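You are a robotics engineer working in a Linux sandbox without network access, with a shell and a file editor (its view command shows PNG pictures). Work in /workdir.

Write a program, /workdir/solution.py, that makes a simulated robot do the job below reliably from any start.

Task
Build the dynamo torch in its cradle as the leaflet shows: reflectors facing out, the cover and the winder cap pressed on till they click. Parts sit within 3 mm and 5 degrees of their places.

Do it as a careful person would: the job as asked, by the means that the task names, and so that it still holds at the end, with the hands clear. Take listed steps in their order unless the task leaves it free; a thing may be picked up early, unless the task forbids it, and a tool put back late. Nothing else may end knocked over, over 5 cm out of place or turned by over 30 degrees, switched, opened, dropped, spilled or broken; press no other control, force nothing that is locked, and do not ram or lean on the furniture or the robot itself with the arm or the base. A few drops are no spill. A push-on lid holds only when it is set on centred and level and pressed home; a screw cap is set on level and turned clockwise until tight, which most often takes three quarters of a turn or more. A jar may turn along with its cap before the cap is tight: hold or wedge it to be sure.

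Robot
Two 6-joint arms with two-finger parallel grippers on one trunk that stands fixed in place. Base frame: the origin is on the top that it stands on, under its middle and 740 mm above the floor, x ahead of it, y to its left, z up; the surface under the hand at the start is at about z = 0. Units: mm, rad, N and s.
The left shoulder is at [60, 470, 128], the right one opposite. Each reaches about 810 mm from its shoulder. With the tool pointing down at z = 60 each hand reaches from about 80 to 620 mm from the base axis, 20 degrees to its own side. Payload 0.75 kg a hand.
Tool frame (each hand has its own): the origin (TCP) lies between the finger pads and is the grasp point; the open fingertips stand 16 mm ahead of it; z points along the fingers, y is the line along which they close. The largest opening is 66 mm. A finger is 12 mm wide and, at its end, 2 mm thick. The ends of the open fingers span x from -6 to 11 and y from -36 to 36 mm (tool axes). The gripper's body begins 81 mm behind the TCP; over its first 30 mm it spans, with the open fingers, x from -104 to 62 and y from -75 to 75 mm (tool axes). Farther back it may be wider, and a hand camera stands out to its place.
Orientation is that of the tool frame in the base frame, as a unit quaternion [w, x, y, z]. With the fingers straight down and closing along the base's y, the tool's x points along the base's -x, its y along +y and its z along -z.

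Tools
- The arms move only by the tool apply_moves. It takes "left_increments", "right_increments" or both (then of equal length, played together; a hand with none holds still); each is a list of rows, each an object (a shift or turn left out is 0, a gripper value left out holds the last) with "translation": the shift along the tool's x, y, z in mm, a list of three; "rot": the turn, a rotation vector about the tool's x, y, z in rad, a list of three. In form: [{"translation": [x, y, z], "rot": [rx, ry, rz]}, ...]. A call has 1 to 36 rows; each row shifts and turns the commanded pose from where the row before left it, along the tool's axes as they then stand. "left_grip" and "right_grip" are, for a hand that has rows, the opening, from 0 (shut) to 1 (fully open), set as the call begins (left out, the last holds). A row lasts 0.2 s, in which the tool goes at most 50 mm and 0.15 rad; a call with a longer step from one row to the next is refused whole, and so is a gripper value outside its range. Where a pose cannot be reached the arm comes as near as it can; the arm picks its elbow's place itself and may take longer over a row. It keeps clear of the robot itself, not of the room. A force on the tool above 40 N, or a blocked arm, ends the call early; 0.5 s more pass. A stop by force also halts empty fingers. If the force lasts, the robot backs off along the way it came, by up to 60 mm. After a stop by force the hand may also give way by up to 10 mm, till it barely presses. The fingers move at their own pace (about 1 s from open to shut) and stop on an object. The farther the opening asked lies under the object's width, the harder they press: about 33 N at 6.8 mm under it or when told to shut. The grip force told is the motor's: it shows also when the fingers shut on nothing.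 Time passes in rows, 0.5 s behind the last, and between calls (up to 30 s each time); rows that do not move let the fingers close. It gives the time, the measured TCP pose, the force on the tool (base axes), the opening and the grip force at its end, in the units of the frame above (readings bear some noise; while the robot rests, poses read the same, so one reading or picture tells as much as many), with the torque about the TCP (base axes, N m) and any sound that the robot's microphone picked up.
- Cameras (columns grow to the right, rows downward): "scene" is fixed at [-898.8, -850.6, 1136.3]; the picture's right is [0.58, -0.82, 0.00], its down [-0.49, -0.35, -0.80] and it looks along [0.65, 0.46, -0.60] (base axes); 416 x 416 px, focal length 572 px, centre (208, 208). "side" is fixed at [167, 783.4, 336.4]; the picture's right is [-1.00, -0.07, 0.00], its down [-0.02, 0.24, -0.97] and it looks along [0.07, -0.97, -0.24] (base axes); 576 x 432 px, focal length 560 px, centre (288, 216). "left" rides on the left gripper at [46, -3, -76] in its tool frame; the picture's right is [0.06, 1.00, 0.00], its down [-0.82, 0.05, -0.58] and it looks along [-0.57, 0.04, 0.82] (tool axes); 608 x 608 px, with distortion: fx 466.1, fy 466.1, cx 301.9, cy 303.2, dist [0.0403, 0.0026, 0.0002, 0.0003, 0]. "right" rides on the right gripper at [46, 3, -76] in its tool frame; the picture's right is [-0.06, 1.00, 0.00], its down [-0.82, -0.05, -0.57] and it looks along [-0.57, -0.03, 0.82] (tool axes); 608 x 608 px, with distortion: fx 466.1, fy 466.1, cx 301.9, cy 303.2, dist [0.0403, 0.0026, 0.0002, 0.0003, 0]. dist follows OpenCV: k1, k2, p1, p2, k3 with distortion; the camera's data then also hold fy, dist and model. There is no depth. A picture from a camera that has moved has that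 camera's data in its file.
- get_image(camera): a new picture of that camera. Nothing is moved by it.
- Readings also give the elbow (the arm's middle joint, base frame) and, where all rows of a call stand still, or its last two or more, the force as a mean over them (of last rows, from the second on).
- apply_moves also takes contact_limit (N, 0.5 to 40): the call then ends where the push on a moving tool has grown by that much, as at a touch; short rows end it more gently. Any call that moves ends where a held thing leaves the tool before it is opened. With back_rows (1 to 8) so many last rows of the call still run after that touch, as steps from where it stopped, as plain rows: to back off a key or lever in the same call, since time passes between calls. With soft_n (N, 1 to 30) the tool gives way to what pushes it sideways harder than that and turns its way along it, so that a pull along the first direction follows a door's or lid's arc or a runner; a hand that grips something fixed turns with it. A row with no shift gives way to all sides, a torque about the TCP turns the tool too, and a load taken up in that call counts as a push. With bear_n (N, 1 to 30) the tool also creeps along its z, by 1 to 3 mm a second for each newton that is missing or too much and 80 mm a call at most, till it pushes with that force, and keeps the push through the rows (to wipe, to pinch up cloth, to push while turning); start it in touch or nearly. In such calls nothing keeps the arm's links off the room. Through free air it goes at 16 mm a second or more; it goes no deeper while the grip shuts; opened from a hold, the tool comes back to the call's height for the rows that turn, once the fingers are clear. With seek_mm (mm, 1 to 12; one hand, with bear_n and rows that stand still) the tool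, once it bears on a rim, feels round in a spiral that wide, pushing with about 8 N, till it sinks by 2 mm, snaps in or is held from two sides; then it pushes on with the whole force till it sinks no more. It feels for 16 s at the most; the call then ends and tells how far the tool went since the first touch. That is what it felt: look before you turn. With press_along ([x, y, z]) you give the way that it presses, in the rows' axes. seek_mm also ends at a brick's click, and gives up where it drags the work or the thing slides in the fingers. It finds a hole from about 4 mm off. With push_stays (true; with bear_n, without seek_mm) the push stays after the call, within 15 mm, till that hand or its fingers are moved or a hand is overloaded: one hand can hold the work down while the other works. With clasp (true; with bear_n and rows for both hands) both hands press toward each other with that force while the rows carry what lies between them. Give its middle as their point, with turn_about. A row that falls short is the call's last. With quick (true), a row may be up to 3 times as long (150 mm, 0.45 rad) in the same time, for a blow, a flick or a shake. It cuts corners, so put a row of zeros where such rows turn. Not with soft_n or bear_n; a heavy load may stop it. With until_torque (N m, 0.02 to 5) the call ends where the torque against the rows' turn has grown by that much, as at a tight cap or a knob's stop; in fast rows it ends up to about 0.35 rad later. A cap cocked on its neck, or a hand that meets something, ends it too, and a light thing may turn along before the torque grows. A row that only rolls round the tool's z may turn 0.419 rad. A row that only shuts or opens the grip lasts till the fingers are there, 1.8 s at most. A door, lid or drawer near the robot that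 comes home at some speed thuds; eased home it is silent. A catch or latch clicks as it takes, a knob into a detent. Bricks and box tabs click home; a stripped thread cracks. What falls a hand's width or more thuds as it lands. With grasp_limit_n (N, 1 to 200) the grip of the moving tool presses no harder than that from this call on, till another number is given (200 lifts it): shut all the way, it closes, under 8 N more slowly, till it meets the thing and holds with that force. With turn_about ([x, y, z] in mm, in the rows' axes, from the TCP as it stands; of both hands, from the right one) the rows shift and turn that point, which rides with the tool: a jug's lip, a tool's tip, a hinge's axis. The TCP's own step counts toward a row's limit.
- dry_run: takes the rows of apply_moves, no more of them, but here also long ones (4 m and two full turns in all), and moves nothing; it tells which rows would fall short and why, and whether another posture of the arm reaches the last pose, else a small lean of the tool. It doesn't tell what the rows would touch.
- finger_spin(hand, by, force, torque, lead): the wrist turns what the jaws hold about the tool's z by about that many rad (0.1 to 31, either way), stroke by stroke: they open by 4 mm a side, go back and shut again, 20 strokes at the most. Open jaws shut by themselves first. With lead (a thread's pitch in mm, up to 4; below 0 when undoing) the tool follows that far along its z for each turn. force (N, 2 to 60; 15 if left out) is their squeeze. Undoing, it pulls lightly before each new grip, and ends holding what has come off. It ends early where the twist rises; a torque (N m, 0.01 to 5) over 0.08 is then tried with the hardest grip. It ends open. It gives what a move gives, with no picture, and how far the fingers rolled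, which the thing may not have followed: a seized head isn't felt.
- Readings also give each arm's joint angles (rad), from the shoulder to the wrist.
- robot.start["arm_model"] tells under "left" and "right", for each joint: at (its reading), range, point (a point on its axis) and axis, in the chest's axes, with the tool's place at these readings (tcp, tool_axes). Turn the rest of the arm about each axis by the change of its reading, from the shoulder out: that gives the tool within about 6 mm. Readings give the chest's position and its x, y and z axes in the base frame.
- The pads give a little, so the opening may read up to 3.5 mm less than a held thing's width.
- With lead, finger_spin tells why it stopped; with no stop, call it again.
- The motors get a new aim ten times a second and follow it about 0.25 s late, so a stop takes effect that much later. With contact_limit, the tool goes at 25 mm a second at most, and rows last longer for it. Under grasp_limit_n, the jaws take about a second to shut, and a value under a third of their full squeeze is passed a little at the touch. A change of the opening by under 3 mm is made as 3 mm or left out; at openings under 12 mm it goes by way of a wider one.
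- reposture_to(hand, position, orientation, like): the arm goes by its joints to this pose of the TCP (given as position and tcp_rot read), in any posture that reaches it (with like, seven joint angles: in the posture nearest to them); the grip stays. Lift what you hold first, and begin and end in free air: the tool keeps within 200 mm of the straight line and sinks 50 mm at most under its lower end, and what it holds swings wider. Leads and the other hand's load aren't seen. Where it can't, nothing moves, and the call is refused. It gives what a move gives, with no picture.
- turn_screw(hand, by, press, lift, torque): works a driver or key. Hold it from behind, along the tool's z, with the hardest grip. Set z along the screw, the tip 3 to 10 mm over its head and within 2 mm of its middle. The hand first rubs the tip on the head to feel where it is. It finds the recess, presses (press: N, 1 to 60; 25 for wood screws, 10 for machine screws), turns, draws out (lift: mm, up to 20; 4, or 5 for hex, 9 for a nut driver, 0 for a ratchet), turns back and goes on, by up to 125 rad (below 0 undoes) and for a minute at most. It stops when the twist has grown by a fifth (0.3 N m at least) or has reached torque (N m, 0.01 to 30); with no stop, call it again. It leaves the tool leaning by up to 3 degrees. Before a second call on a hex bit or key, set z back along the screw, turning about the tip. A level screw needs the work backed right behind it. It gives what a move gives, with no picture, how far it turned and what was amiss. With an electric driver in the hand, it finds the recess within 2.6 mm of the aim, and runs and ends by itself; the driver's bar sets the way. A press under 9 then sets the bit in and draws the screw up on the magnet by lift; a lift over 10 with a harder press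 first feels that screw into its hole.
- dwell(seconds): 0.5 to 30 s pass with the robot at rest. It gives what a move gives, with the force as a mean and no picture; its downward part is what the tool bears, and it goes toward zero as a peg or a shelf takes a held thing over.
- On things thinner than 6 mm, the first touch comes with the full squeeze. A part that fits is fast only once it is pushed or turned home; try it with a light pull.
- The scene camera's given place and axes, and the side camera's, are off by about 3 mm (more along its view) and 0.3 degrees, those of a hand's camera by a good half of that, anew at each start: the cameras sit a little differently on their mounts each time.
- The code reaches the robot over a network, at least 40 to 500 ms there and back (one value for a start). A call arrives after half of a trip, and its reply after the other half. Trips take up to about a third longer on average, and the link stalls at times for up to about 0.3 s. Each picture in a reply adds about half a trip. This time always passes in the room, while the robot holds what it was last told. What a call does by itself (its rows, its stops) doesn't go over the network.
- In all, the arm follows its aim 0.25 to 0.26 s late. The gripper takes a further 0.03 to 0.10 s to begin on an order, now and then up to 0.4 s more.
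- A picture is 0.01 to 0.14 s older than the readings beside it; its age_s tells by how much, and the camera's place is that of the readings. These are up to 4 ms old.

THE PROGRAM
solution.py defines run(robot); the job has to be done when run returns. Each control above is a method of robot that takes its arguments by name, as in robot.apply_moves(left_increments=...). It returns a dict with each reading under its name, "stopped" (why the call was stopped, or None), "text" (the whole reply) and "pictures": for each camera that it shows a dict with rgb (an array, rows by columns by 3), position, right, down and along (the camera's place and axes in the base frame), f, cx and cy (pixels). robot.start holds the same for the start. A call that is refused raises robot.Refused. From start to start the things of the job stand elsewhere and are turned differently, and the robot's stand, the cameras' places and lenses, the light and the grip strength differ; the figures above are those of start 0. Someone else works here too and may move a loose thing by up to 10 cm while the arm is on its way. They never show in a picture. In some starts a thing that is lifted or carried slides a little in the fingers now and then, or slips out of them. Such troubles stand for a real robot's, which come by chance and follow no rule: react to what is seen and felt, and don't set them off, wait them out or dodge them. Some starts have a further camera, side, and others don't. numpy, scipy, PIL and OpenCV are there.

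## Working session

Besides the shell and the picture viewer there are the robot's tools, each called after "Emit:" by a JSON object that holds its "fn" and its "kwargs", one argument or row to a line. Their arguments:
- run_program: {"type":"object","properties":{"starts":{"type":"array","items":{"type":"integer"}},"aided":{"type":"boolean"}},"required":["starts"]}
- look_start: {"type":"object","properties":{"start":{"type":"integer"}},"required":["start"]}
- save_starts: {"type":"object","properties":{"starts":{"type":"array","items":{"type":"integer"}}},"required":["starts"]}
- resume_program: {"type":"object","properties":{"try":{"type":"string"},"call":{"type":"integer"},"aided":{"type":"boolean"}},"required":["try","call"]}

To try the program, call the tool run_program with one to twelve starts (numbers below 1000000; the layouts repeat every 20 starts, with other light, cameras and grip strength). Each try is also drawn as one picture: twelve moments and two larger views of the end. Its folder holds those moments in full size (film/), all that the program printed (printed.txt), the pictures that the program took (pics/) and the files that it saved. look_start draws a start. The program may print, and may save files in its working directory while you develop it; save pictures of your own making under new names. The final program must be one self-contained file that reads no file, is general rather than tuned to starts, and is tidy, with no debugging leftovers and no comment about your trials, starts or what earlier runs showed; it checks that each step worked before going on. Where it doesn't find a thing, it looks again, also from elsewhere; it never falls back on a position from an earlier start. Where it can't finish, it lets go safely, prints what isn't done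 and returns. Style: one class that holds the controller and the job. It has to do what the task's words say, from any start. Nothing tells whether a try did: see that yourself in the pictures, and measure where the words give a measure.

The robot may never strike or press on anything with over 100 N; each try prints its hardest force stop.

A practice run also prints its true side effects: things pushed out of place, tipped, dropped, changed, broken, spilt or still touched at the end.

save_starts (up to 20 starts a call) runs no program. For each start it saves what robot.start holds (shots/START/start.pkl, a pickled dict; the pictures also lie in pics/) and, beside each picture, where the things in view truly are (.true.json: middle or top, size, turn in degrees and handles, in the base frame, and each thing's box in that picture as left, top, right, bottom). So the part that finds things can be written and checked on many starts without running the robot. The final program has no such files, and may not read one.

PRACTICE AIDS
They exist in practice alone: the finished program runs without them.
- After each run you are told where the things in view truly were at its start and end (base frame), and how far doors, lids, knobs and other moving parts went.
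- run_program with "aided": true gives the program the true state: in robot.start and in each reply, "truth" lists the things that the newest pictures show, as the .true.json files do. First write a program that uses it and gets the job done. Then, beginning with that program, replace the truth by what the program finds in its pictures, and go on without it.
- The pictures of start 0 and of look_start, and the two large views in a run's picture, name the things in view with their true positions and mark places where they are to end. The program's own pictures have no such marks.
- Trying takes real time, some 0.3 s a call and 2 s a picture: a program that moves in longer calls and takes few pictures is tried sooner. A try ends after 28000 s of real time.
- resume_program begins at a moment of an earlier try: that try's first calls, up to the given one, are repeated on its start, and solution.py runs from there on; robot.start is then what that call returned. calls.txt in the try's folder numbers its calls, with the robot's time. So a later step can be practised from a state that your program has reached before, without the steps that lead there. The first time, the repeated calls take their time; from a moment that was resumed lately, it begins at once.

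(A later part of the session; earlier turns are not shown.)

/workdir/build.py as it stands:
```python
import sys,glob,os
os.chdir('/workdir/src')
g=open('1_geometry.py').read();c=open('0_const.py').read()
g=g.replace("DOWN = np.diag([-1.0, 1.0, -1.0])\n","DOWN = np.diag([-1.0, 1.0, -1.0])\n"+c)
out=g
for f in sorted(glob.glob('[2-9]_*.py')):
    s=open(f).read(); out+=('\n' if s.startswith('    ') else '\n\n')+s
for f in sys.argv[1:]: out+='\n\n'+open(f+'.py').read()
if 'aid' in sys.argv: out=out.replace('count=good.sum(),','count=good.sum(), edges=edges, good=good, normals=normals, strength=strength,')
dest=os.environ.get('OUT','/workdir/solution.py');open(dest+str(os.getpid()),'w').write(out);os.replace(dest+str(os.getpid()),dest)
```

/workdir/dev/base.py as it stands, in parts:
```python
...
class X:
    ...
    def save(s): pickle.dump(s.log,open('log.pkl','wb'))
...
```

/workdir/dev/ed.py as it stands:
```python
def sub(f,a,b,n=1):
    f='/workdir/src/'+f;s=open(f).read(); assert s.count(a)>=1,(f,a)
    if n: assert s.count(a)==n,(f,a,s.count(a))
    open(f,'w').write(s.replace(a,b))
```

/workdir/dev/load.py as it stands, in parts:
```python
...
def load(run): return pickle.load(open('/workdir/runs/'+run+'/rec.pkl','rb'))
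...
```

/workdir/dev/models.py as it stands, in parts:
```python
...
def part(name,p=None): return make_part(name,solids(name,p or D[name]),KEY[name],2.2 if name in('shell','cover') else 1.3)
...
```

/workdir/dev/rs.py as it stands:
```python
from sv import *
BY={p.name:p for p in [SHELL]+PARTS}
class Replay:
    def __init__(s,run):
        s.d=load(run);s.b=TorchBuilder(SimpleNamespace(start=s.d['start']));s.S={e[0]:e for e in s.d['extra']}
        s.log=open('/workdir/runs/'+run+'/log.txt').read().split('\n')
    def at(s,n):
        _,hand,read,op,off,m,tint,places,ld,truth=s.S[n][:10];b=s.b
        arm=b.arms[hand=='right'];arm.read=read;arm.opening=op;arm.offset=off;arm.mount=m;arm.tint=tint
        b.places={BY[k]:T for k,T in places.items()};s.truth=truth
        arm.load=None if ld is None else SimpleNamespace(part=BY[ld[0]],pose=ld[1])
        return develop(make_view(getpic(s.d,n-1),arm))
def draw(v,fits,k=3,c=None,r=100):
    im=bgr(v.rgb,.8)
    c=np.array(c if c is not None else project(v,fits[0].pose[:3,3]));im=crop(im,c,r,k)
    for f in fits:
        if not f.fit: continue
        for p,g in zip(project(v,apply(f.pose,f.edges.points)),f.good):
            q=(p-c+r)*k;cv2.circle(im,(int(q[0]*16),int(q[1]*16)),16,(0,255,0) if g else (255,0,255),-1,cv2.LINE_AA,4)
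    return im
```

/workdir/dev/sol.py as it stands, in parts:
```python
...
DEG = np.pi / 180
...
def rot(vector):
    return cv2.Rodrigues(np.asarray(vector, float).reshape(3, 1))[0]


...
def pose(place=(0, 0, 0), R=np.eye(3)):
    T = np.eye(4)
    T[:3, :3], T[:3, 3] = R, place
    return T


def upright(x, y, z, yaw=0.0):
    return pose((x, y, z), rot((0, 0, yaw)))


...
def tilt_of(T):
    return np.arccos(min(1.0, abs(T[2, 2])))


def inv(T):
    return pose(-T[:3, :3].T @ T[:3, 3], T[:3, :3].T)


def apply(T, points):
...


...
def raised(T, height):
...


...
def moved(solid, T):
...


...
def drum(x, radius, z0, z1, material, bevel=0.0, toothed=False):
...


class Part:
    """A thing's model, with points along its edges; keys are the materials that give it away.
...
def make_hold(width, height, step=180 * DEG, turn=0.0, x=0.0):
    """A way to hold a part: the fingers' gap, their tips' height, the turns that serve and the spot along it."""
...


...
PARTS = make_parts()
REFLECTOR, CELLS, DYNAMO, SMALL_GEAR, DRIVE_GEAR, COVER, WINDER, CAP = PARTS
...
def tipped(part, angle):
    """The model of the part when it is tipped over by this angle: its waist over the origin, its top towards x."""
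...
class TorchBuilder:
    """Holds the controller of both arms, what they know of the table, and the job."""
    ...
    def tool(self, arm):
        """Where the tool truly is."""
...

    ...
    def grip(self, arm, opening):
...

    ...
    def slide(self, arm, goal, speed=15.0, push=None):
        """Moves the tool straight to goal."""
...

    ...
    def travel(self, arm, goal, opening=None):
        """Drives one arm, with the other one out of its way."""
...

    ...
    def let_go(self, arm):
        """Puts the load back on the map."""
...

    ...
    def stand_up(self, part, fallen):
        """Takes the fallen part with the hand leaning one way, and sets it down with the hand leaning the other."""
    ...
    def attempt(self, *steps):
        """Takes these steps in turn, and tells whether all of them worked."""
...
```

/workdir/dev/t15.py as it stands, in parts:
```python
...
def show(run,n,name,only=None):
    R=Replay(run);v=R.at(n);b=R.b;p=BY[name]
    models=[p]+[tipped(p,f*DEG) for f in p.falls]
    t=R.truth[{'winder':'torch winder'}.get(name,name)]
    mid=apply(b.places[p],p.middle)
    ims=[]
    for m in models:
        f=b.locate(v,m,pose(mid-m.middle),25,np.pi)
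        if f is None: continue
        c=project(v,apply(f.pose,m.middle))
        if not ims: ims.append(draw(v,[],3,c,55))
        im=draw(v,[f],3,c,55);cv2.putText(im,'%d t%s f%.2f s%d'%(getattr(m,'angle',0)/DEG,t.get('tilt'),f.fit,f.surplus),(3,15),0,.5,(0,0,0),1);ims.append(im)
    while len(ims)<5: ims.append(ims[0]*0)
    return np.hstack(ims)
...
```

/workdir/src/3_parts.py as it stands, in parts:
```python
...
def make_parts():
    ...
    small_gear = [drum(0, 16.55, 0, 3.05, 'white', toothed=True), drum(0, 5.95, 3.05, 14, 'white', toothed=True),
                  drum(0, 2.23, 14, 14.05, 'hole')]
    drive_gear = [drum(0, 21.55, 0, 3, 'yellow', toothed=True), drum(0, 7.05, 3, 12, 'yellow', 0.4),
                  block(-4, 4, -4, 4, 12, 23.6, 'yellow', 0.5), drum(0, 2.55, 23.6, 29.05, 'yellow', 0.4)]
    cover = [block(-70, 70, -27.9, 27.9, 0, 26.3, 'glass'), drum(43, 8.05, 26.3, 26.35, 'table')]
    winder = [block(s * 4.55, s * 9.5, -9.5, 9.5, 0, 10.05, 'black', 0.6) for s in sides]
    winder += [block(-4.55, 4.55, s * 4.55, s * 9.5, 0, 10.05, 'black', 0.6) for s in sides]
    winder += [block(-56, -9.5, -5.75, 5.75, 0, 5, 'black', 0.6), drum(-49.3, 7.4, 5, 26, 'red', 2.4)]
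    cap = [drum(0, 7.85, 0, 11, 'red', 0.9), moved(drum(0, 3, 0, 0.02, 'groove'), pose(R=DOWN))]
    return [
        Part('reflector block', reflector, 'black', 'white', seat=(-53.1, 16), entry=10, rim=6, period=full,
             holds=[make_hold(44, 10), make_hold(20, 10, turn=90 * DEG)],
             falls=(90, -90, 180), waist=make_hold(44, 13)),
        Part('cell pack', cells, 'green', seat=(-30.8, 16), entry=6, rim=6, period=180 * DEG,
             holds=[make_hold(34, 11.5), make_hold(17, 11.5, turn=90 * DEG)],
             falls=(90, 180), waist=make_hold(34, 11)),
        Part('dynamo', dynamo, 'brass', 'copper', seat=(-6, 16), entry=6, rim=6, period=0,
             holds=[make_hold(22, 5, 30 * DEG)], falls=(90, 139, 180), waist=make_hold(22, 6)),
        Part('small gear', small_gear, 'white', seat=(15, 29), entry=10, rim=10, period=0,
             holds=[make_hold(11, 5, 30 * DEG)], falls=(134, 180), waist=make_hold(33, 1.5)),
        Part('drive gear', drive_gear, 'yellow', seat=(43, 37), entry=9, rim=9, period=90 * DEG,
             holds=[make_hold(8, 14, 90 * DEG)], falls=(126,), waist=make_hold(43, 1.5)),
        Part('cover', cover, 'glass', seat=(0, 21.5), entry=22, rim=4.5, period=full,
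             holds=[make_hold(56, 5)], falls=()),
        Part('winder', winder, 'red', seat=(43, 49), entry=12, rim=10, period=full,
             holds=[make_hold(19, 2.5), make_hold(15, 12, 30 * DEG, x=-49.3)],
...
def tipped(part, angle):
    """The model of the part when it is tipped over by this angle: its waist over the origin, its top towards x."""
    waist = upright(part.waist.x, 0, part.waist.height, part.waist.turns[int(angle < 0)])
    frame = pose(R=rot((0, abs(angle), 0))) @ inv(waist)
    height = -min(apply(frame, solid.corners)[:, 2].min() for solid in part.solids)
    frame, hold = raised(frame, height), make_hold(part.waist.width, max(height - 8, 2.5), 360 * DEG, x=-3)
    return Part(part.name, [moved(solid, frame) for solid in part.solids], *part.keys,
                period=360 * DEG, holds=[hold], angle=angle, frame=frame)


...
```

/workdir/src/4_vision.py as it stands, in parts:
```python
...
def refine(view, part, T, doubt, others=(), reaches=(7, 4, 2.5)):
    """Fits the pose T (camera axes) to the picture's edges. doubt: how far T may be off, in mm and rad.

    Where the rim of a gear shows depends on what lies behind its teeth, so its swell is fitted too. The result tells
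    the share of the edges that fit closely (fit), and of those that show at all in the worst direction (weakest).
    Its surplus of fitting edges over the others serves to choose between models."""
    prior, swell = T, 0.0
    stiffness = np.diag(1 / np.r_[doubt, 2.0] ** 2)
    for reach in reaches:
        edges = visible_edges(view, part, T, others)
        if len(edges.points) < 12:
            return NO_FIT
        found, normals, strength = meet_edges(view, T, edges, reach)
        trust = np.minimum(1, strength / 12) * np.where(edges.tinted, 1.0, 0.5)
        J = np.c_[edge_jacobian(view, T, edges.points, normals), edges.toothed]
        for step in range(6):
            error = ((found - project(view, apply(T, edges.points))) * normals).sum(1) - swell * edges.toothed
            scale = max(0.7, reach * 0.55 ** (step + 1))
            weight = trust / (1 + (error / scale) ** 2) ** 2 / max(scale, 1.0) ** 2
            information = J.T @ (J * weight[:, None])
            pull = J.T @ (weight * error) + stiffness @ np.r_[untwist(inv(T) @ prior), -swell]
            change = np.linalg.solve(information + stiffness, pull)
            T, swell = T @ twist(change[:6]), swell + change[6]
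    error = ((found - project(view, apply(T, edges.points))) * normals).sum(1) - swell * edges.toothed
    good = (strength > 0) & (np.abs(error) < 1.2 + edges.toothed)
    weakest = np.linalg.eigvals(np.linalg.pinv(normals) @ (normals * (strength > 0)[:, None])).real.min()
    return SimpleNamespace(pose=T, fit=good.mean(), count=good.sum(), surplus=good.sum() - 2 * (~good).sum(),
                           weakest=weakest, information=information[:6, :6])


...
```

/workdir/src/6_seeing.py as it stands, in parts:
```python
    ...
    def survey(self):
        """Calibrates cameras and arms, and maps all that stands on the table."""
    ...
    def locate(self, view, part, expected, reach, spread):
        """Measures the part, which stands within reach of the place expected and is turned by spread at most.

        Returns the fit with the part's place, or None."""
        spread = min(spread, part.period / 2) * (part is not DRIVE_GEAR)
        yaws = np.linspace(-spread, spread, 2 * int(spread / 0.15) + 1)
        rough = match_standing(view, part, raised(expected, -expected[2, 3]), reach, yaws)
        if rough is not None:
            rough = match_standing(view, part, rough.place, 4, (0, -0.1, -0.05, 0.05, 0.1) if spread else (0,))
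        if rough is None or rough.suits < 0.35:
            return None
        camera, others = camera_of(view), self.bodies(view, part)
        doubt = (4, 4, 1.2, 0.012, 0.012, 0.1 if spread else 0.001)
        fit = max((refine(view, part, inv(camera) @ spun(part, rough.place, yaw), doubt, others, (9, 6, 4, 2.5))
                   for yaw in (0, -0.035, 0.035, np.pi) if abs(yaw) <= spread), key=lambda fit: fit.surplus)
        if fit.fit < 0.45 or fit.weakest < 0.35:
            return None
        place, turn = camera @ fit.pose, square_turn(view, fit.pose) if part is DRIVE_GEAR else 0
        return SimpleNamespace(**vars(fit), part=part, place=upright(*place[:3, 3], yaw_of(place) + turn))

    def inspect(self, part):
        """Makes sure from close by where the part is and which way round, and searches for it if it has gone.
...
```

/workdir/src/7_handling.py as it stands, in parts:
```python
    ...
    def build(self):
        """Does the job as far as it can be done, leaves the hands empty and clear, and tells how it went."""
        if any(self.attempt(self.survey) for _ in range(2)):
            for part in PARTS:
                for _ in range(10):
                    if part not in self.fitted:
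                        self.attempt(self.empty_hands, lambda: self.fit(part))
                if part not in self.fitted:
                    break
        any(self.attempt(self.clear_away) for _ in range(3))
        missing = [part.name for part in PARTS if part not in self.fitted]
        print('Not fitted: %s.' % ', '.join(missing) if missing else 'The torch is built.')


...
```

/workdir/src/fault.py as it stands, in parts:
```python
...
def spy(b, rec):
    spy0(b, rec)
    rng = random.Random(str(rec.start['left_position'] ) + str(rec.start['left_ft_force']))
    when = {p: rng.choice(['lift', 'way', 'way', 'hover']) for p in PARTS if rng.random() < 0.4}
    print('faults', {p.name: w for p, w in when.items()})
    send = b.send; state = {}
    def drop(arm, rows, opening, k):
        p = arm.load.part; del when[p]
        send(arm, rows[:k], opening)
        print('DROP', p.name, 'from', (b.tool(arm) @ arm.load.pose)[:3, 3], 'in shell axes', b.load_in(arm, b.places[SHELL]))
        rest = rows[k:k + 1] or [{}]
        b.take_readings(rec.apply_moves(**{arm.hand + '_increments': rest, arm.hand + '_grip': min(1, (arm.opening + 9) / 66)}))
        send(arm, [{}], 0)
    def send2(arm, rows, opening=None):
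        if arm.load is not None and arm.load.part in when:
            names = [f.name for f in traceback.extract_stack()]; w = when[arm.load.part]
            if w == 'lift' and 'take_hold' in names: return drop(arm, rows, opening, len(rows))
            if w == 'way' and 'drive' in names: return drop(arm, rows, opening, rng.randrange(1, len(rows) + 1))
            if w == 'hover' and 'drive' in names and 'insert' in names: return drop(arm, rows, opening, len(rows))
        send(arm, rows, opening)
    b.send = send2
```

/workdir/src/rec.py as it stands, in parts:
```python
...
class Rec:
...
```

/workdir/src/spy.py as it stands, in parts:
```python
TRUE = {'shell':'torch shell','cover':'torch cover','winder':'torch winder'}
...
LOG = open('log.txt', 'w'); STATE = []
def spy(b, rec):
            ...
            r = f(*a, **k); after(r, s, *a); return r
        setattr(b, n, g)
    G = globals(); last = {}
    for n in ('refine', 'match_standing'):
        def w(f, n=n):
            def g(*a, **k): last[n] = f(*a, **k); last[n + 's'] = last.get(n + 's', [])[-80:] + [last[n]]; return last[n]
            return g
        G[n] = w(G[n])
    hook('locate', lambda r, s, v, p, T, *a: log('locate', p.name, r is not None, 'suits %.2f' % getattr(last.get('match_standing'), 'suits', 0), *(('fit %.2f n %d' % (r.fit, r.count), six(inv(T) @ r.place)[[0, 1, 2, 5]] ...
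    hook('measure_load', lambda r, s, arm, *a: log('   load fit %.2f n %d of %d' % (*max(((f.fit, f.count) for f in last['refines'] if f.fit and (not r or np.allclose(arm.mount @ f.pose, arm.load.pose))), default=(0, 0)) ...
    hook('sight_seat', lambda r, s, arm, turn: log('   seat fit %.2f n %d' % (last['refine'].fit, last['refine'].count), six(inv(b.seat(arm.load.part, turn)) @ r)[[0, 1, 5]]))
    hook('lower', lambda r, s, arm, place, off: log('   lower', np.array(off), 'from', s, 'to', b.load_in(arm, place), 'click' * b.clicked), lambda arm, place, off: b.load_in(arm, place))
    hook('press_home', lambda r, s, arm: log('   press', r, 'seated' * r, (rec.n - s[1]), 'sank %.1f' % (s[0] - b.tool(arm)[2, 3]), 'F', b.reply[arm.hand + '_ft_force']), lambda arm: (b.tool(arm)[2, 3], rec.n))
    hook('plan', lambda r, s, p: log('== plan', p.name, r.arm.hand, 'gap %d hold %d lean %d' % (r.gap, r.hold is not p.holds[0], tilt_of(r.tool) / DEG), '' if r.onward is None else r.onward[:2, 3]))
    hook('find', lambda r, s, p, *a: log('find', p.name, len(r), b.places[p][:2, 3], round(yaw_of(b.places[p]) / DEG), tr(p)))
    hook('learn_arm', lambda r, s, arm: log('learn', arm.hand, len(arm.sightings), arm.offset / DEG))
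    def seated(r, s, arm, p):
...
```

```bash
cd /workdir/dev; python3 - <<'E'
from ed import sub
sub('4_vision.py',"""    good = (strength > 0) & (np.abs(error) < 1.2 + edges.toothed)
    weakest = np.linalg.eigvals(np.linalg.pinv(normals) @ (normals * (strength > 0)[:, None])).real.min()
    return SimpleNamespace(pose=T, fit=good.mean(), count=good.sum(), surplus=good.sum() - 2 * (~good).sum(),
                           weakest=weakest, information=information[:6, :6])""",
"""    shown = strength > 0
    good = shown & (np.abs(error) < 1.2 + edges.toothed)
    weakest = np.linalg.eigvals(np.linalg.pinv(normals) @ (normals * shown[:, None])).real.min()
    return SimpleNamespace(pose=T, fit=good.mean(), count=good.sum(), evidence=np.where(shown, 1 + good, -3).sum(),
                           weakest=weakest, information=information[:6, :6])""")
sub('4_vision.py',"Its surplus of fitting edges over the others serves to choose between models.","Its evidence, the edges that show against those that do not, serves to choose between models.")
sub('6_seeing.py',"fit.surplus","fit.evidence",2)
sub('0_const.py',"surplus","evidence")
sub('spy.py',"r.surplus","r.evidence")
E
cat > ../src/topple.py <<'E'
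import random
def run(robot):
    rec = Rec(robot); b = TorchBuilder(rec); spy(b, rec); G = globals()
    rng = random.Random(str(rec.start['left_position']) + str(rec.start['left_ft_force']))
    def tilt(p): return rec.truth[TRUE.get(p.name, p.name)].get('tilt')
    try:
        b.survey()
        for p in PARTS:
            if not p.falls: continue
            gear = 'gear' in p.name
            def over():
                m = b.inspect(p); waist = p.waist
                if gear: p.waist = make_hold(p.holds[0].width, p.holds[0].height + 8)
                if m is p:
                    m = tipped(p, rng.choice([-1e-4, 1e-4])); b.places[p] = b.places[p] @ inv(m.frame)
                b.dropped.add(p)
                flip = upright(0, 0, 0, np.pi); t0 = tipped
                def t1(p, a, m=m):
                    f = pose(R=rot((0, abs(a) - 3, 0))) @ flip @ m.frame; f[0, 3] -= apply(f, (p.waist.x, 0, p.waist.height))[0]
                    f = raised(f, -min(apply(f, s.corners)[:, 2].min() for s in p.solids))
                    return Part(p.name, [moved(s, f) for s in p.solids], *p.keys, period=2 * np.pi, holds=m.holds, angle=3, frame=f)
                b.places[p] = b.places[p] @ flip
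                G['tipped'] = t1
                def flick(arm, place):
                    T = raised(place, 45) @ inv(arm.load.pose); b.travel(arm, T)
                    k = max((1, -1), key=lambda k: tilt_of(T @ pose(R=rot((0, k * 0.4, 0)))))
                    b.travel(arm, raised(T, 15) @ pose(R=rot((0, k * 0.45, 0))))
                    b.let_go(arm); b.grip(arm, 50); b.slide(arm, raised(b.tool(arm), 20))
                if gear: b.put_down = flick; m.holds[0].x = 0
                try: b.stand_up(p, t1(p, 3))
                finally: G['tipped'] = t0; p.waist = waist; vars(b).pop('put_down', None)
            for _ in range(1 if gear else 2 if p in (CAP, REFLECTOR) else rng.choice([1, 2])): b.attempt(b.empty_hands, over)
            steps = []
            def up():
                m = b.inspect(p); steps.append((round(getattr(m, 'angle', 0) / DEG), tilt(p), rec.n))
                if m is not p: b.stand_up(p, m)
            for _ in range(5):
                b.attempt(b.empty_hands, up)
                if steps and steps[-1][0] == 0: break
            print(p.name, steps)
    except Exception: traceback.print_exc(); traceback.print_exc(file=LOG)
    print('time', b.reply['time'], rec.n); rec.save(STATE); LOG.close()
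E
cd ..; python3 build.py rec spy topple && python3 -c "import solution" && echo ok
```

```text
ok
```

Emit:
{"fn": "run_program", "kwargs": {
  "starts": [0,7],
  "aided": true
}}

```text
start 0: the program ran to its end; ended at 917 s after 618 calls; force stops 0; side effects: none; picture: runs/029_start0/film.png
truly, at the start (base frame, mm): reflector block middle [156.0, -56.0, 13.0], turned 57.0 degrees; cell pack middle [148.0, 153.0, 11.0], turned -131.0 degrees; dynamo middle [217.0, 82.0, 9.0], turned -51.0 degrees; small gear middle [369.0, -18.0, 7.0], turned -53.0 degrees; drive gear middle [343.0, -113.0, 15.0], turned -167.0 degrees; torch winder middle [60.0, -270.0, 13.0], turned 55.0 degrees; torch cover middle [279.0, -331.0, 13.0], turned -87.0 degrees; winder cap middle [158.0, 12.0, 6.0], turned 164.0 degrees; leaflet middle [533.0, -12.0, 133.0], turned -108.0 degrees; torch shell middle [256.0, -50.0, 29.0], turned -103.0 degrees; parts bin middle [421.0, -641.0, 63.0], turned -13.0 degrees
truly, at the end (base frame, mm): 
Setback: the reflector block is not where it was.
reflector block [(-90, 90, 126), (0, 0, 152)]
Setback: the fingers do not get down beside the cell pack.
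cell pack [(90, 90, 201), (180, 180, 227), (90, 90, 254), (0, 0, 279)]
dynamo [(139, 144, 336), (90, 90, 363), (0, 0, 388)]
Setback: the right arm cannot reach that far.
small gear [(0, 0, 426)]
drive gear [(0, 0, 459)]
winder [(90, 90, 497), (0, 0, 527)]
Setback: no arm can stand the winder cap up.
Setback: no arm can stand the winder cap up.
Setback: no arm can stand the winder cap up.
Setback: no arm can stand the winder cap up.
winder cap [(180, 180, 584), (180, 180, 587), (180, 180, 590), (180, 135, 615), (180, 135, 618)]
time 917.0 618

start 7: the program ran to its end; ended at 1041 s after 588 calls; force stops 0; side effects: none; picture: runs/029_start7/film.png
truly, at the start (base frame, mm): reflector block middle [347.0, 214.0, 13.0], turned 8.0 degrees; cell pack middle [76.0, 95.0, 11.0], turned -35.0 degrees; dynamo middle [276.0, 190.0, 9.0], turned 148.0 degrees; small gear middle [99.0, -4.0, 7.0], turned 42.0 degrees; drive gear middle [347.0, 9.0, 15.0], turned 109.0 degrees; torch winder middle [366.0, -306.0, 13.0], turned -59.0 degrees; torch cover middle [29.0, -154.0, 13.0], turned -26.0 degrees; winder cap middle [272.0, -144.0, 6.0], turned -79.0 degrees; torch shell middle [216.0, 0.0, 29.0], turned -92.0 degrees; leaflet middle [494.0, 25.0, 133.0], turned -92.0 degrees; insulating tape middle [522.0, 531.0, 10.0], turned -92.0 degrees
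truly, at the end (base frame, mm): reflector block middle [383.0, 319.0, 13.0], turned -148.0 degrees; cell pack middle [85.0, 103.0, 11.0], turned 29.0 degrees; dynamo middle [267.0, 175.0, 9.0], turned 46.0 degrees; small gear middle [99.0, -4.0, 7.0], turned 42.0 degrees; drive gear middle [340.0, 61.0, 15.0], turned 161.0 degrees; torch winder middle [299.0, -319.0, 13.0], turned -178.0 degrees; torch cover middle [29.0, -154.0, 13.0], turned -26.0 degrees; winder cap middle [279.0, -157.0, 6.0], turned -12.0 degrees; torch shell middle [216.0, 0.0, 29.0], turned -92.0 degrees; leaflet middle [497.0, 26.0, 133.0], turned -91.0 degrees; insulating tape middle [522.0, 531.0, 10.0], turned -92.0 degrees; parts bin middle [489.0, -549.0, 63.0], turned -2.0 degrees
Setback: the reflector block is not where it was.
reflector block [(-90, 90, 124), (0, 0, 152)]
Setback: no arm can stand the cell pack up.
Setback: no arm can stand the cell pack up.
cell pack [(90, 90, 183), (90, 90, 186), (0, 0, 211)]
Setback: the dynamo is not where it was.
Setback: the dynamo is not where it was.
dynamo [(139, 144, 266), (139, 144, 275), (139, 144, 283), (0, 0, 312)]
Setback: no arm can stand the small gear up.
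small gear [(0, 0, 320)]
Setback: the left arm cannot reach that far.
drive gear [(126, 126, 357), (0, 0, 387)]
Setback: the fingers do not get down beside the winder.
winder [(-90, 90, 446), (0, 0, 483)]
winder cap [(180, 157, 538), (90, 86, 563), (0, 0, 588)]
time 1040.5 588
```

```bash
cd /workdir/dev; sed -i "s/f.surplus/f.evidence/; s/3,c,55/3,c,42/g" t15.py; grep -n "locate dynamo" ../runs/029_start7/log.txt | sed -n '4,24p' | grep -E "tip 139" | cut -c1-170; grep "locate winder cap" ../runs/029_start0/log.txt | grep "tip 180" | cut -c1-170; python3 t15.py "029_start0:584:winder cap" "029_start0:615:winder cap" "029_start7:538:winder cap" "029_start7:266:dynamo"
```

```text
82: 241 locate dynamo False suits 0.43 T [276.0, 179.0, 11.0] y90.0 t90 tip 139
92: 266 locate dynamo True suits 0.81 fit 0.52 n 43 [   3.74    5.4     1.97 -129.22] [281.39 184.1   -0.81] -129 w 0.80 s 65 T [283.0, 183.0, 9.0] y50.0 t144 tip 139
94: 269 locate dynamo True suits 0.83 fit 0.50 n 41 [ 0.    0.47  0.87 -4.79] [281.76 183.8    0.06] -134 w 0.77 s 67 T [283.0, 183.0, 9.0] y50.0 t144 tip 139
95: 272 locate dynamo False suits 0.83 T [283.0, 183.0, 9.0] y50.0 t144 tip 139
99: 275 locate dynamo True suits 0.82 fit 0.54 n 44 [  -0.12   -0.18    1.69 -129.58] [281.63 183.62  -1.03] -130 w 0.80 s 70 T [283.0, 183.0, 9.0] y50.0 t144 tip 139
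101: 278 locate dynamo True suits 0.83 fit 0.46 n 38 [-0.07  0.14  1.08 -9.84] [281.79 183.59   0.05] -139 w 0.71 s 48 T [283.0, 183.0, 9.0] y50.0 t144 tip 139
102: 280 locate dynamo False suits 0.83 T [283.0, 183.0, 9.0] y50.0 t144 tip 139
106: 283 locate dynamo True suits 0.81 fit 0.56 n 46 [  -0.2     0.1     1.83 -128.99] [281.59 183.69  -0.9 ] -129 w 0.80 s 72 T [283.0, 183.0, 9.0] y50.0 t144 tip 139
 559 locate winder cap False suits 0.82 T [135.0, 20.0, 8.0] y120.0 t90 tip 180
 584 locate winder cap True suits 0.89 fit 0.86 n 60 [   7.4     2.93    0.24 -178.68] [128.02  23.62   0.22] -179 w 1.00 s 130 T [122.0, 23.0, 6.0] y-161.0 t180 tip 180
 587 locate winder cap True suits 0.87 fit 0.90 n 63 [  0.01   0.08   0.05 172.09] [128.03  23.7    0.25] 172 w 1.00 s 133 T [122.0, 23.0, 6.0] y-161.0 t180 tip 180
 590 locate winder cap True suits 0.87 fit 0.91 n 64 [  -0.     -0.32   -0.17 -144.5 ] [128.03  23.38   0.06] -145 w 1.00 s 134 T [122.0, 23.0, 6.0] y-161.0 t180 tip 180
 593 locate winder cap True suits 0.82 fit 0.88 n 69 [-0.42  0.78 -0.15 -6.98] [128.82  22.99  -0.09] -151 w 1.00 s 147 T [122.0, 23.0, 6.0] y-161.0 t180 tip 180
 595 locate winder cap True suits 0.80 fit 0.85 n 52 [ -0.16  -0.01  -0.23 -11.46] [128.96  23.08  -0.32] -163 w 1.00 s 113 T [122.0, 23.0, 6.0] y-161.0 t180 tip 180
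 615 locate winder cap True suits 0.84 fit 0.87 n 68 [  -7.59    7.87    0.07 -163.  ] [113.02  28.21   0.05] -163 w 1.00 s 146 T [113.0, 21.0, 9.0] y152.0 t135 tip 180
 618 locate winder cap True suits 0.85 fit 0.87 n 61 [   0.06   -0.04   -0.   -162.02] [113.08  28.17   0.02] -162 w 1.00 s 131 T [113.0, 21.0, 9.0] y152.0 t135 tip 180
```

View /workdir/pics/t.png

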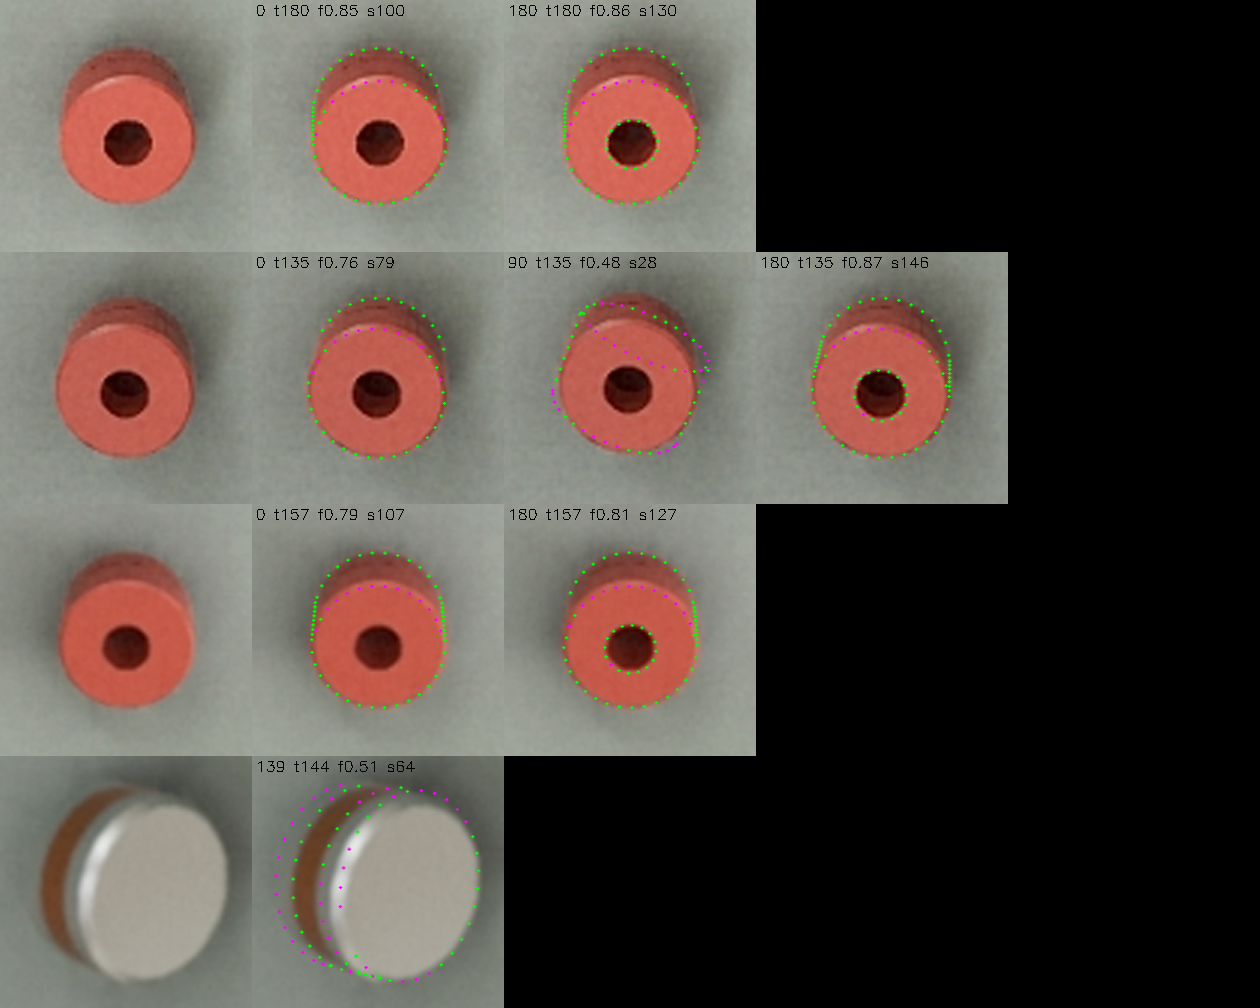

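```bash
cd /workdir/dev; python3 - <<'E'
from ed import sub
sub('3_parts.py',"falls=(90, 139, 180)","falls=(90, 144, 180)")
sub('3_parts.py',"drum(0, 3, 0, 0.02, 'groove')","drum(0, 2.8, 0, 0.02, 'groove')")
sub('3_parts.py',"""    frame, hold = raised(frame, height), make_hold(part.waist.width, max(height - 8, 2.5), 360 * DEG, x=-3)
    return Part(part.name, [moved(solid, frame) for solid in part.solids], *part.keys,
                period=360 * DEG, holds=[hold], angle=angle, frame=frame)""",
"""    frame, period = raised(frame, height), part.period if np.isclose(angle, np.pi) else 360 * DEG
    hold = make_hold(part.waist.width, max(height - 8, 2.5), period or 30 * DEG, x=-3 if period > np.pi else 0)
    return Part(part.name, [moved(solid, frame) for solid in part.solids], *part.keys,
                period=period, holds=[hold], angle=angle, frame=frame)""")
sub('7_handling.py',"for _ in range(10):\n                    if part not in","for _ in range(14):\n                    if part not in")
E
cd ..; sed -i "s/rng.random() < 0.4/rng.random() < 0.45/" src/fault.py; python3 build.py rec spy fault && python3 -c "import solution" && echo ok; ls runs | grep 026
```

```text
ok
026_start31412
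026_start489254
026_start556791
026_start654140
026_start724985
026_start882173
026_start883387
026_start968130
```

Emit:
{"fn": "run_program", "kwargs": {
  "starts": [724985,968130,31412,556791,883387,882173],
  "aided": true
}}

```text
start 724985: the program ran to its end; ended at 3806 s after 2642 calls; force stops 0; side effects: none; picture: runs/030_start724985/film.png
truly, at the start (base frame, mm): reflector block middle [287.0, 344.0, 13.0], turned 123.0 degrees; cell pack middle [351.0, 244.0, 11.0], turned -130.0 degrees; dynamo middle [470.0, 77.0, 9.0], turned 50.0 degrees; small gear middle [192.0, 92.0, 7.0], turned -104.0 degrees; drive gear middle [459.0, 170.0, 15.0], turned -97.0 degrees; torch winder middle [492.0, -86.0, 13.0], turned -127.0 degrees; torch cover middle [495.0, -268.0, 13.0], turned 165.0 degrees; winder cap middle [392.0, -73.0, 6.0], turned 174.0 degrees; torch shell middle [360.0, 63.0, 29.0], turned -80.0 degrees; leaflet middle [636.0, 160.0, 133.0], turned -78.0 degrees
truly, at the end (base frame, mm): reflector block middle [351.0, 115.0, 29.0], turned -80.0 degrees; cell pack middle [378.0, 50.0, 34.0], turned 55.0 degrees; dynamo middle [470.0, 77.0, 9.0], turned 50.0 degrees; small gear middle [192.0, 92.0, 7.0], turned -104.0 degrees; drive gear middle [459.0, 170.0, 15.0], turned -97.0 degrees; torch winder middle [492.0, -86.0, 13.0], turned -127.0 degrees; torch cover middle [495.0, -268.0, 13.0], turned 165.0 degrees; winder cap middle [392.0, -73.0, 6.0], turned 174.0 degrees; insulating tape middle [553.0, 645.0, 10.0], turned -80.0 degrees; torch shell middle [359.0, 62.0, 29.0], turned -80.0 degrees
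faults {'cell pack': 'way', 'dynamo': 'way', 'small gear': 'way', 'cover': 'way', 'winder': 'way', 'winder cap': 'hover'}
DROP cell pack from [356.42 109.07  69.18] in shell axes [-40.09   1.89  69.18]
Setback: the left arm was stopped: the cell pack is not in the fingers.
Setback: the fingers have no good hold of the cell pack.
Setback: the cell pack is nowhere to be seen.
Setback: the cell pack is nowhere to be seen.
Setback: the cell pack is nowhere to be seen.
Setback: the cell pack is nowhere to be seen.
Setback: the cell pack is nowhere to be seen.
Setback: the cell pack is nowhere to be seen.
Setback: the cell pack is nowhere to be seen.
Setback: the cell pack is nowhere to be seen.
Setback: the cell pack is nowhere to be seen.
Setback: the cell pack is nowhere to be seen.
Setback: the cell pack is nowhere to be seen.
Setback: the cell pack is nowhere to be seen.
Setback: the cell pack is nowhere to be seen.
Not fitted: cell pack, dynamo, small gear, drive gear, cover, winder, winder cap.
time 3805.6 2642 fitted 1

start 968130: the program ran to its end; ended at 820 s after 566 calls; force stops 0; side effects: none; picture: runs/030_start968130/film.png
truly, at the start (base frame, mm): reflector block middle [480.0, 44.0, 13.0], turned -47.0 degrees; cell pack middle [198.0, 119.0, 11.0], turned -102.0 degrees; dynamo middle [493.0, -45.0, 9.0], turned -133.0 degrees; small gear middle [304.0, 429.0, 7.0], turned 27.0 degrees; drive gear middle [151.0, -142.0, 15.0], turned -37.0 degrees; torch winder middle [439.0, -232.0, 13.0], turned 79.0 degrees; torch cover middle [338.0, -139.0, 13.0], turned 120.0 degrees; winder cap middle [218.0, 64.0, 6.0], turned 36.0 degrees; torch shell middle [368.0, 70.0, 29.0], turned -93.0 degrees; parts bin middle [627.0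, -486.0, 63.0], turned -3.0 degrees; leaflet middle [644.0, 68.0, 133.0], turned -89.0 degrees
truly, at the end (base frame, mm): reflector block middle [371.0, 122.0, 29.0], turned -93.0 degrees; cell pack middle [370.0, 100.0, 27.0], turned -94.0 degrees; dynamo middle [368.0, 76.0, 25.0], turned -43.0 degrees; small gear middle [367.0, 55.0, 36.0], turned 109.0 degrees; drive gear middle [365.0, 27.0, 52.0], turned 85.0 degrees; torch winder middle [367.0, 50.0, 62.0], turned -94.0 degrees; torch cover middle [368.0, 69.0, 35.0], turned -93.0 degrees; winder cap middle [365.0, 27.0, 67.0], turned 121.0 degrees; parts bin middle [627.0, -486.0, 63.0], turned -3.0 degrees; torch shell middle [368.0, 69.0, 29.0], turned -93.0 degrees
faults {'cell pack': 'way', 'winder': 'hover'}
DROP cell pack from [249.3  101.69  49.96] in shell axes [ -26.73 -122.09   49.96]
Setback: the left arm was stopped: the cell pack is not in the fingers.
DROP winder from [287.76 211.08  57.16] in shell axes [-138.26  -90.33   57.16]
Setback: the left arm was stopped: the winder is not in the fingers.
The torch is built.
time 820.0 566 fitted 8

start 31412: the program ran to its end; ended at 804 s after 483 calls; force stops 0; side effects: none; picture: runs/030_start31412/film.png
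truly, at the start (base frame, mm): reflector block middle [256.0, 235.0, 13.0], turned -3.0 degrees; cell pack middle [61.0, 168.0, 11.0], turned -140.0 degrees; dynamo middle [334.0, 191.0, 9.0], turned 10.0 degrees; small gear middle [295.0, 414.0, 7.0], turned 40.0 degrees; drive gear middle [163.0, -65.0, 15.0], turned 129.0 degrees; torch winder middle [68.0, -252.0, 13.0], turned -139.0 degrees; torch cover middle [330.0, -233.0, 13.0], turned 78.0 degrees; winder cap middle [201.0, -156.0, 6.0], turned 23.0 degrees; leaflet middle [471.0, 259.0, 133.0], turned -86.0 degrees; torch shell middle [214.0, 100.0, 29.0], turned -83.0 degrees
truly, at the end (base frame, mm): reflector block middle [208.0, 153.0, 29.0], turned -83.0 degrees; cell pack middle [210.0, 131.0, 27.0], turned -84.0 degrees; dynamo middle [213.0, 106.0, 25.0], turned 20.0 degrees; small gear middle [215.0, 85.0, 36.0], turned 81.0 degrees; drive gear middle [219.0, 58.0, 52.0], turned 7.0 degrees; torch winder middle [217.0, 82.0, 62.0], turned -83.0 degrees; torch cover middle [214.0, 101.0, 35.0], turned -83.0 degrees; winder cap middle [219.0, 58.0, 67.0], turned -60.0 degrees; leaflet middle [471.0, 259.0, 133.0], turned -86.0 degrees; parts bin middle [568.0, -400.0, 63.0], turned 7.0 degrees; insulating tape middle [436.0, 672.0, 10.0], turned -83.0 degrees; torch shell middle [214.0, 101.0, 29.0], turned -83.0 degrees
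faults {'reflector block': 'lift', 'small gear': 'hover', 'drive gear': 'way'}
DROP reflector block from [253.42 236.88  18.27] in shell axes [-128.55   60.7    18.27]
Setback: the left arm was stopped: the reflector block is not in the fingers.
DROP small gear from [211.2   87.27  60.85] in shell axes [14.61  0.12 60.85]
Setback: the left arm was stopped: the small gear is not in the fingers.
DROP drive gear from [189.38 -16.89  57.33] in shell axes [115.24 -34.54  57.33]
Setback: the left arm was stopped: the drive gear is not in the fingers.
The torch is built.
time 804.2 483 fitted 8

start 556791: the program ran to its end; ended at 581 s after 443 calls; force stops 0; side effects: none; picture: runs/030_start556791/film.png
truly, at the start (base frame, mm): reflector block middle [289.0, 165.0, 13.0], turned -40.0 degrees; cell pack middle [186.0, 214.0, 11.0], turned -86.0 degrees; dynamo middle [237.0, -5.0, 9.0], turned -97.0 degrees; small gear middle [138.0, 100.0, 7.0], turned -60.0 degrees; drive gear middle [201.0, -134.0, 15.0], turned 77.0 degrees; torch winder middle [165.0, -283.0, 13.0], turned -116.0 degrees; torch cover middle [394.0, -300.0, 13.0], turned 137.0 degrees; winder cap middle [219.0, -269.0, 6.0], turned -112.0 degrees; torch shell middle [316.0, -59.0, 29.0], turned -95.0 degrees; leaflet middle [557.0, 31.0, 133.0], turned -81.0 degrees
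truly, at the end (base frame, mm): reflector block middle [322.0, -5.0, 29.0], turned -95.0 degrees; cell pack middle [319.0, -27.0, 27.0], turned 85.0 degrees; dynamo middle [317.0, -52.0, 25.0], turned 162.0 degrees; small gear middle [315.0, -73.0, 36.0], turned -157.0 degrees; drive gear middle [313.0, -101.0, 52.0], turned -6.0 degrees; torch winder middle [315.0, -77.0, 62.0], turned -95.0 degrees; torch cover middle [316.0, -58.0, 35.0], turned -95.0 degrees; winder cap middle [313.0, -101.0, 67.0], turned 120.0 degrees; parts bin middle [553.0, -624.0, 63.0], turned -5.0 degrees; torch shell middle [316.0, -58.0, 29.0], turned -95.0 degrees
faults {'reflector block': 'way', 'cell pack': 'way', 'dynamo': 'hover', 'winder cap': 'way'}
DROP reflector block from [303.79 143.77  51.42] in shell axes [-202.99  -36.47   51.42]
Setback: the left arm was stopped: the reflector block is not in the fingers.
DROP cell pack from [223.11 149.76  84.9 ] in shell axes [-200.57 -117.34   84.9 ]
Setback: the left arm was stopped: the cell pack is not in the fingers.
DROP dynamo from [320.6  -56.28  43.37] in shell axes [-5.76  1.02 43.37]
Setback: the right arm was stopped: the dynamo is not in the fingers.
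DROP winder cap from [ 245.65 -231.68   69.97] in shell axes [176.47 -55.32  69.97]
Setback: the right arm was stopped: the winder cap is not in the fingers.
The torch is built.
time 580.9 443 fitted 8

start 883387: the program ran to its end; ended at 611 s after 416 calls; force stops 0; side effects: none; picture: runs/030_start883387/film.png
truly, at the start (base frame, mm): reflector block middle [347.0, 214.0, 13.0], turned 8.0 degrees; cell pack middle [76.0, 95.0, 11.0], turned -35.0 degrees; dynamo middle [276.0, 190.0, 9.0], turned 148.0 degrees; small gear middle [99.0, -4.0, 7.0], turned 42.0 degrees; drive gear middle [347.0, 9.0, 15.0], turned 109.0 degrees; torch winder middle [366.0, -306.0, 13.0], turned -59.0 degrees; torch cover middle [29.0, -154.0, 13.0], turned -26.0 degrees; leaflet middle [494.0, 25.0, 133.0], turned -92.0 degrees; torch shell middle [216.0, 0.0, 29.0], turned -92.0 degrees
truly, at the end (base frame, mm): reflector block middle [217.0, 54.0, 29.0], turned -92.0 degrees; cell pack middle [216.0, 30.0, 27.0], turned 88.0 degrees; dynamo middle [215.0, 6.0, 25.0], turned -62.0 degrees; small gear middle [215.0, -15.0, 36.0], turned -50.0 degrees; drive gear middle [215.0, -43.0, 52.0], turned -91.0 degrees; torch winder middle [216.0, -19.0, 62.0], turned -92.0 degrees; torch cover middle [216.0, 0.0, 35.0], turned -92.0 degrees; winder cap middle [215.0, -43.0, 67.0], turned -170.0 degrees; parts bin middle [489.0, -549.0, 63.0], turned -2.0 degrees; insulating tape middle [522.0, 530.0, 10.0], turned -92.0 degrees
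faults {'dynamo': 'way', 'cover': 'way', 'winder': 'hover'}
DROP dynamo from [290.78 210.15  53.08] in shell axes [-213.76   71.03   53.08]
Setback: the left arm was stopped: the dynamo is not in the fingers.
DROP cover from [  29.55 -157.59   54.72] in shell axes [ 161.01 -180.02   54.72]
Setback: the right arm was stopped: the cover is not in the fingers.
DROP winder from [212.82 -45.32  82.8 ] in shell axes [43.76  0.1  82.8 ]
Setback: the right arm was stopped: the winder is not in the fingers.
The torch is built.
time 611.1 416 fitted 8

start 882173: the program ran to its end; ended at 3553 s after 2320 calls; force stops 0; side effects: none; picture: runs/030_start882173/film.png
truly, at the start (base frame, mm): reflector block middle [171.0, 377.0, 13.0], turned 6.0 degrees; cell pack middle [126.0, 98.0, 11.0], turned 154.0 degrees; dynamo middle [-3.0, 168.0, 9.0], turned -162.0 degrees; small gear middle [149.0, 22.0, 7.0], turned -45.0 degrees; drive gear middle [341.0, 15.0, 15.0], turned -9.0 degrees; torch winder middle [118.0, -89.0, 13.0], turned -168.0 degrees; torch cover middle [314.0, -212.0, 13.0], turned -110.0 degrees; winder cap middle [308.0, 116.0, 6.0], turned -127.0 degrees; torch shell middle [251.0, -12.0, 29.0], turned -79.0 degrees; leaflet middle [530.0, 23.0, 133.0], turned -77.0 degrees; insulating tape middle [433.0, 574.0, 10.0], turned -79.0 degrees
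truly, at the end (base frame, mm): reflector block middle [240.0, 41.0, 29.0], turned -79.0 degrees; cell pack middle [259.0, -6.0, 34.0], turned 81.0 degrees; dynamo middle [-3.0, 168.0, 9.0], turned -162.0 degrees; small gear middle [149.0, 22.0, 7.0], turned -45.0 degrees; drive gear middle [341.0, 15.0, 15.0], turned -9.0 degrees; torch winder middle [118.0, -89.0, 13.0], turned -168.0 degrees; torch cover middle [314.0, -212.0, 13.0], turned -110.0 degrees; winder cap middle [308.0, 116.0, 6.0], turned -127.0 degrees; parts bin middle [639.0, -487.0, 63.0], turned 11.0 degrees
faults {'reflector block': 'lift', 'cell pack': 'way', 'cover': 'lift', 'winder cap': 'hover'}
DROP reflector block from [175.09 377.26  20.36] in shell axes [-397.02   -3.6    20.36]
Setback: the left arm was stopped: the reflector block is not in the fingers.
DROP cell pack from [234.5   23.29  67.08] in shell axes [-38.18 -11.2   67.08]
Setback: the left arm was stopped: the cell pack is not in the fingers.
Setback: the fingers have no good hold of the cell pack.
Setback: no arm can stand the cell pack up.
Setback: the cell pack is nowhere to be seen.
Setback: no arm can stand the cell pack up.
Setback: the cell pack is nowhere to be seen.
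Setback: the cell pack is nowhere to be seen.
Setback: the cell pack is nowhere to be seen.
Setback: the cell pack is nowhere to be seen.
Setback: the cell pack is nowhere to be seen.
Setback: the cell pack is nowhere to be seen.
Setback: the cell pack is nowhere to be seen.
Setback: the cell pack is nowhere to be seen.
Setback: the cell pack is nowhere to be seen.
Setback: the cell pack is nowhere to be seen.
Not fitted: cell pack, dynamo, small gear, drive gear, cover, winder, winder cap.
time 3552.8 2320 fitted 1
```

```bash
cd /workdir; for r in runs/019_* runs/02[0-57]_*; do grep -A2 -H "not in the fingers" $r/log.txt 2>/dev/null | cut -c6-200; done | head -30; grep -h "tip" runs/030_start{968130,31412,556791,883387}/log.txt | grep -v " t0 " | grep True | awk '{print $1,$3,$4,$(NF-2),$NF}' | tr '\n' ';' | cut -c1-600
```

```text
024_start99948/log.txt: 303 !! Setback: the right arm was stopped: the cover is not in the fingers.
024_start99948/log.txt- 306 locate cover True suits 0.94 fit 0.74 n 198 [-17.86  -1.37  -1.53   8.89] [ 302.07 -162.82   -1.53] 9 T [301.0, -160.0, 13.0] y9.0 t0
024_start99948/log.txt- 306 == plan cover right gap 18 hold 0 lean 0 [140. -20.]
027_start55379/log.txt: 294 !! Setback: the right arm was stopped: the cover is not in the fingers.
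027_start55379/log.txt- 297 locate cover False suits 0.77 fit 0.08 n 12 [0. 0. 0. 0.] [310.39 -96.07   0.  ] 26 
027_start55379/log.txt- 303 find cover 3 [ 355.28 -116.32] 30 
027_start767713/log.txt: 372 !! Setback: the left arm was stopped: the winder cap is not in the fingers.
027_start767713/log.txt- 376 locate winder cap False suits 0.43 fit 0.00 n 0 [0. 0. 0. 0.] [298.18  15.06   0.  ] 108 
027_start767713/log.txt- 426 find winder cap 17 [267.76 225.45] 0 
469 winder True t90 90;472 winder True t90 90;475 winder True t90 90;477 winder True t90 90;
```

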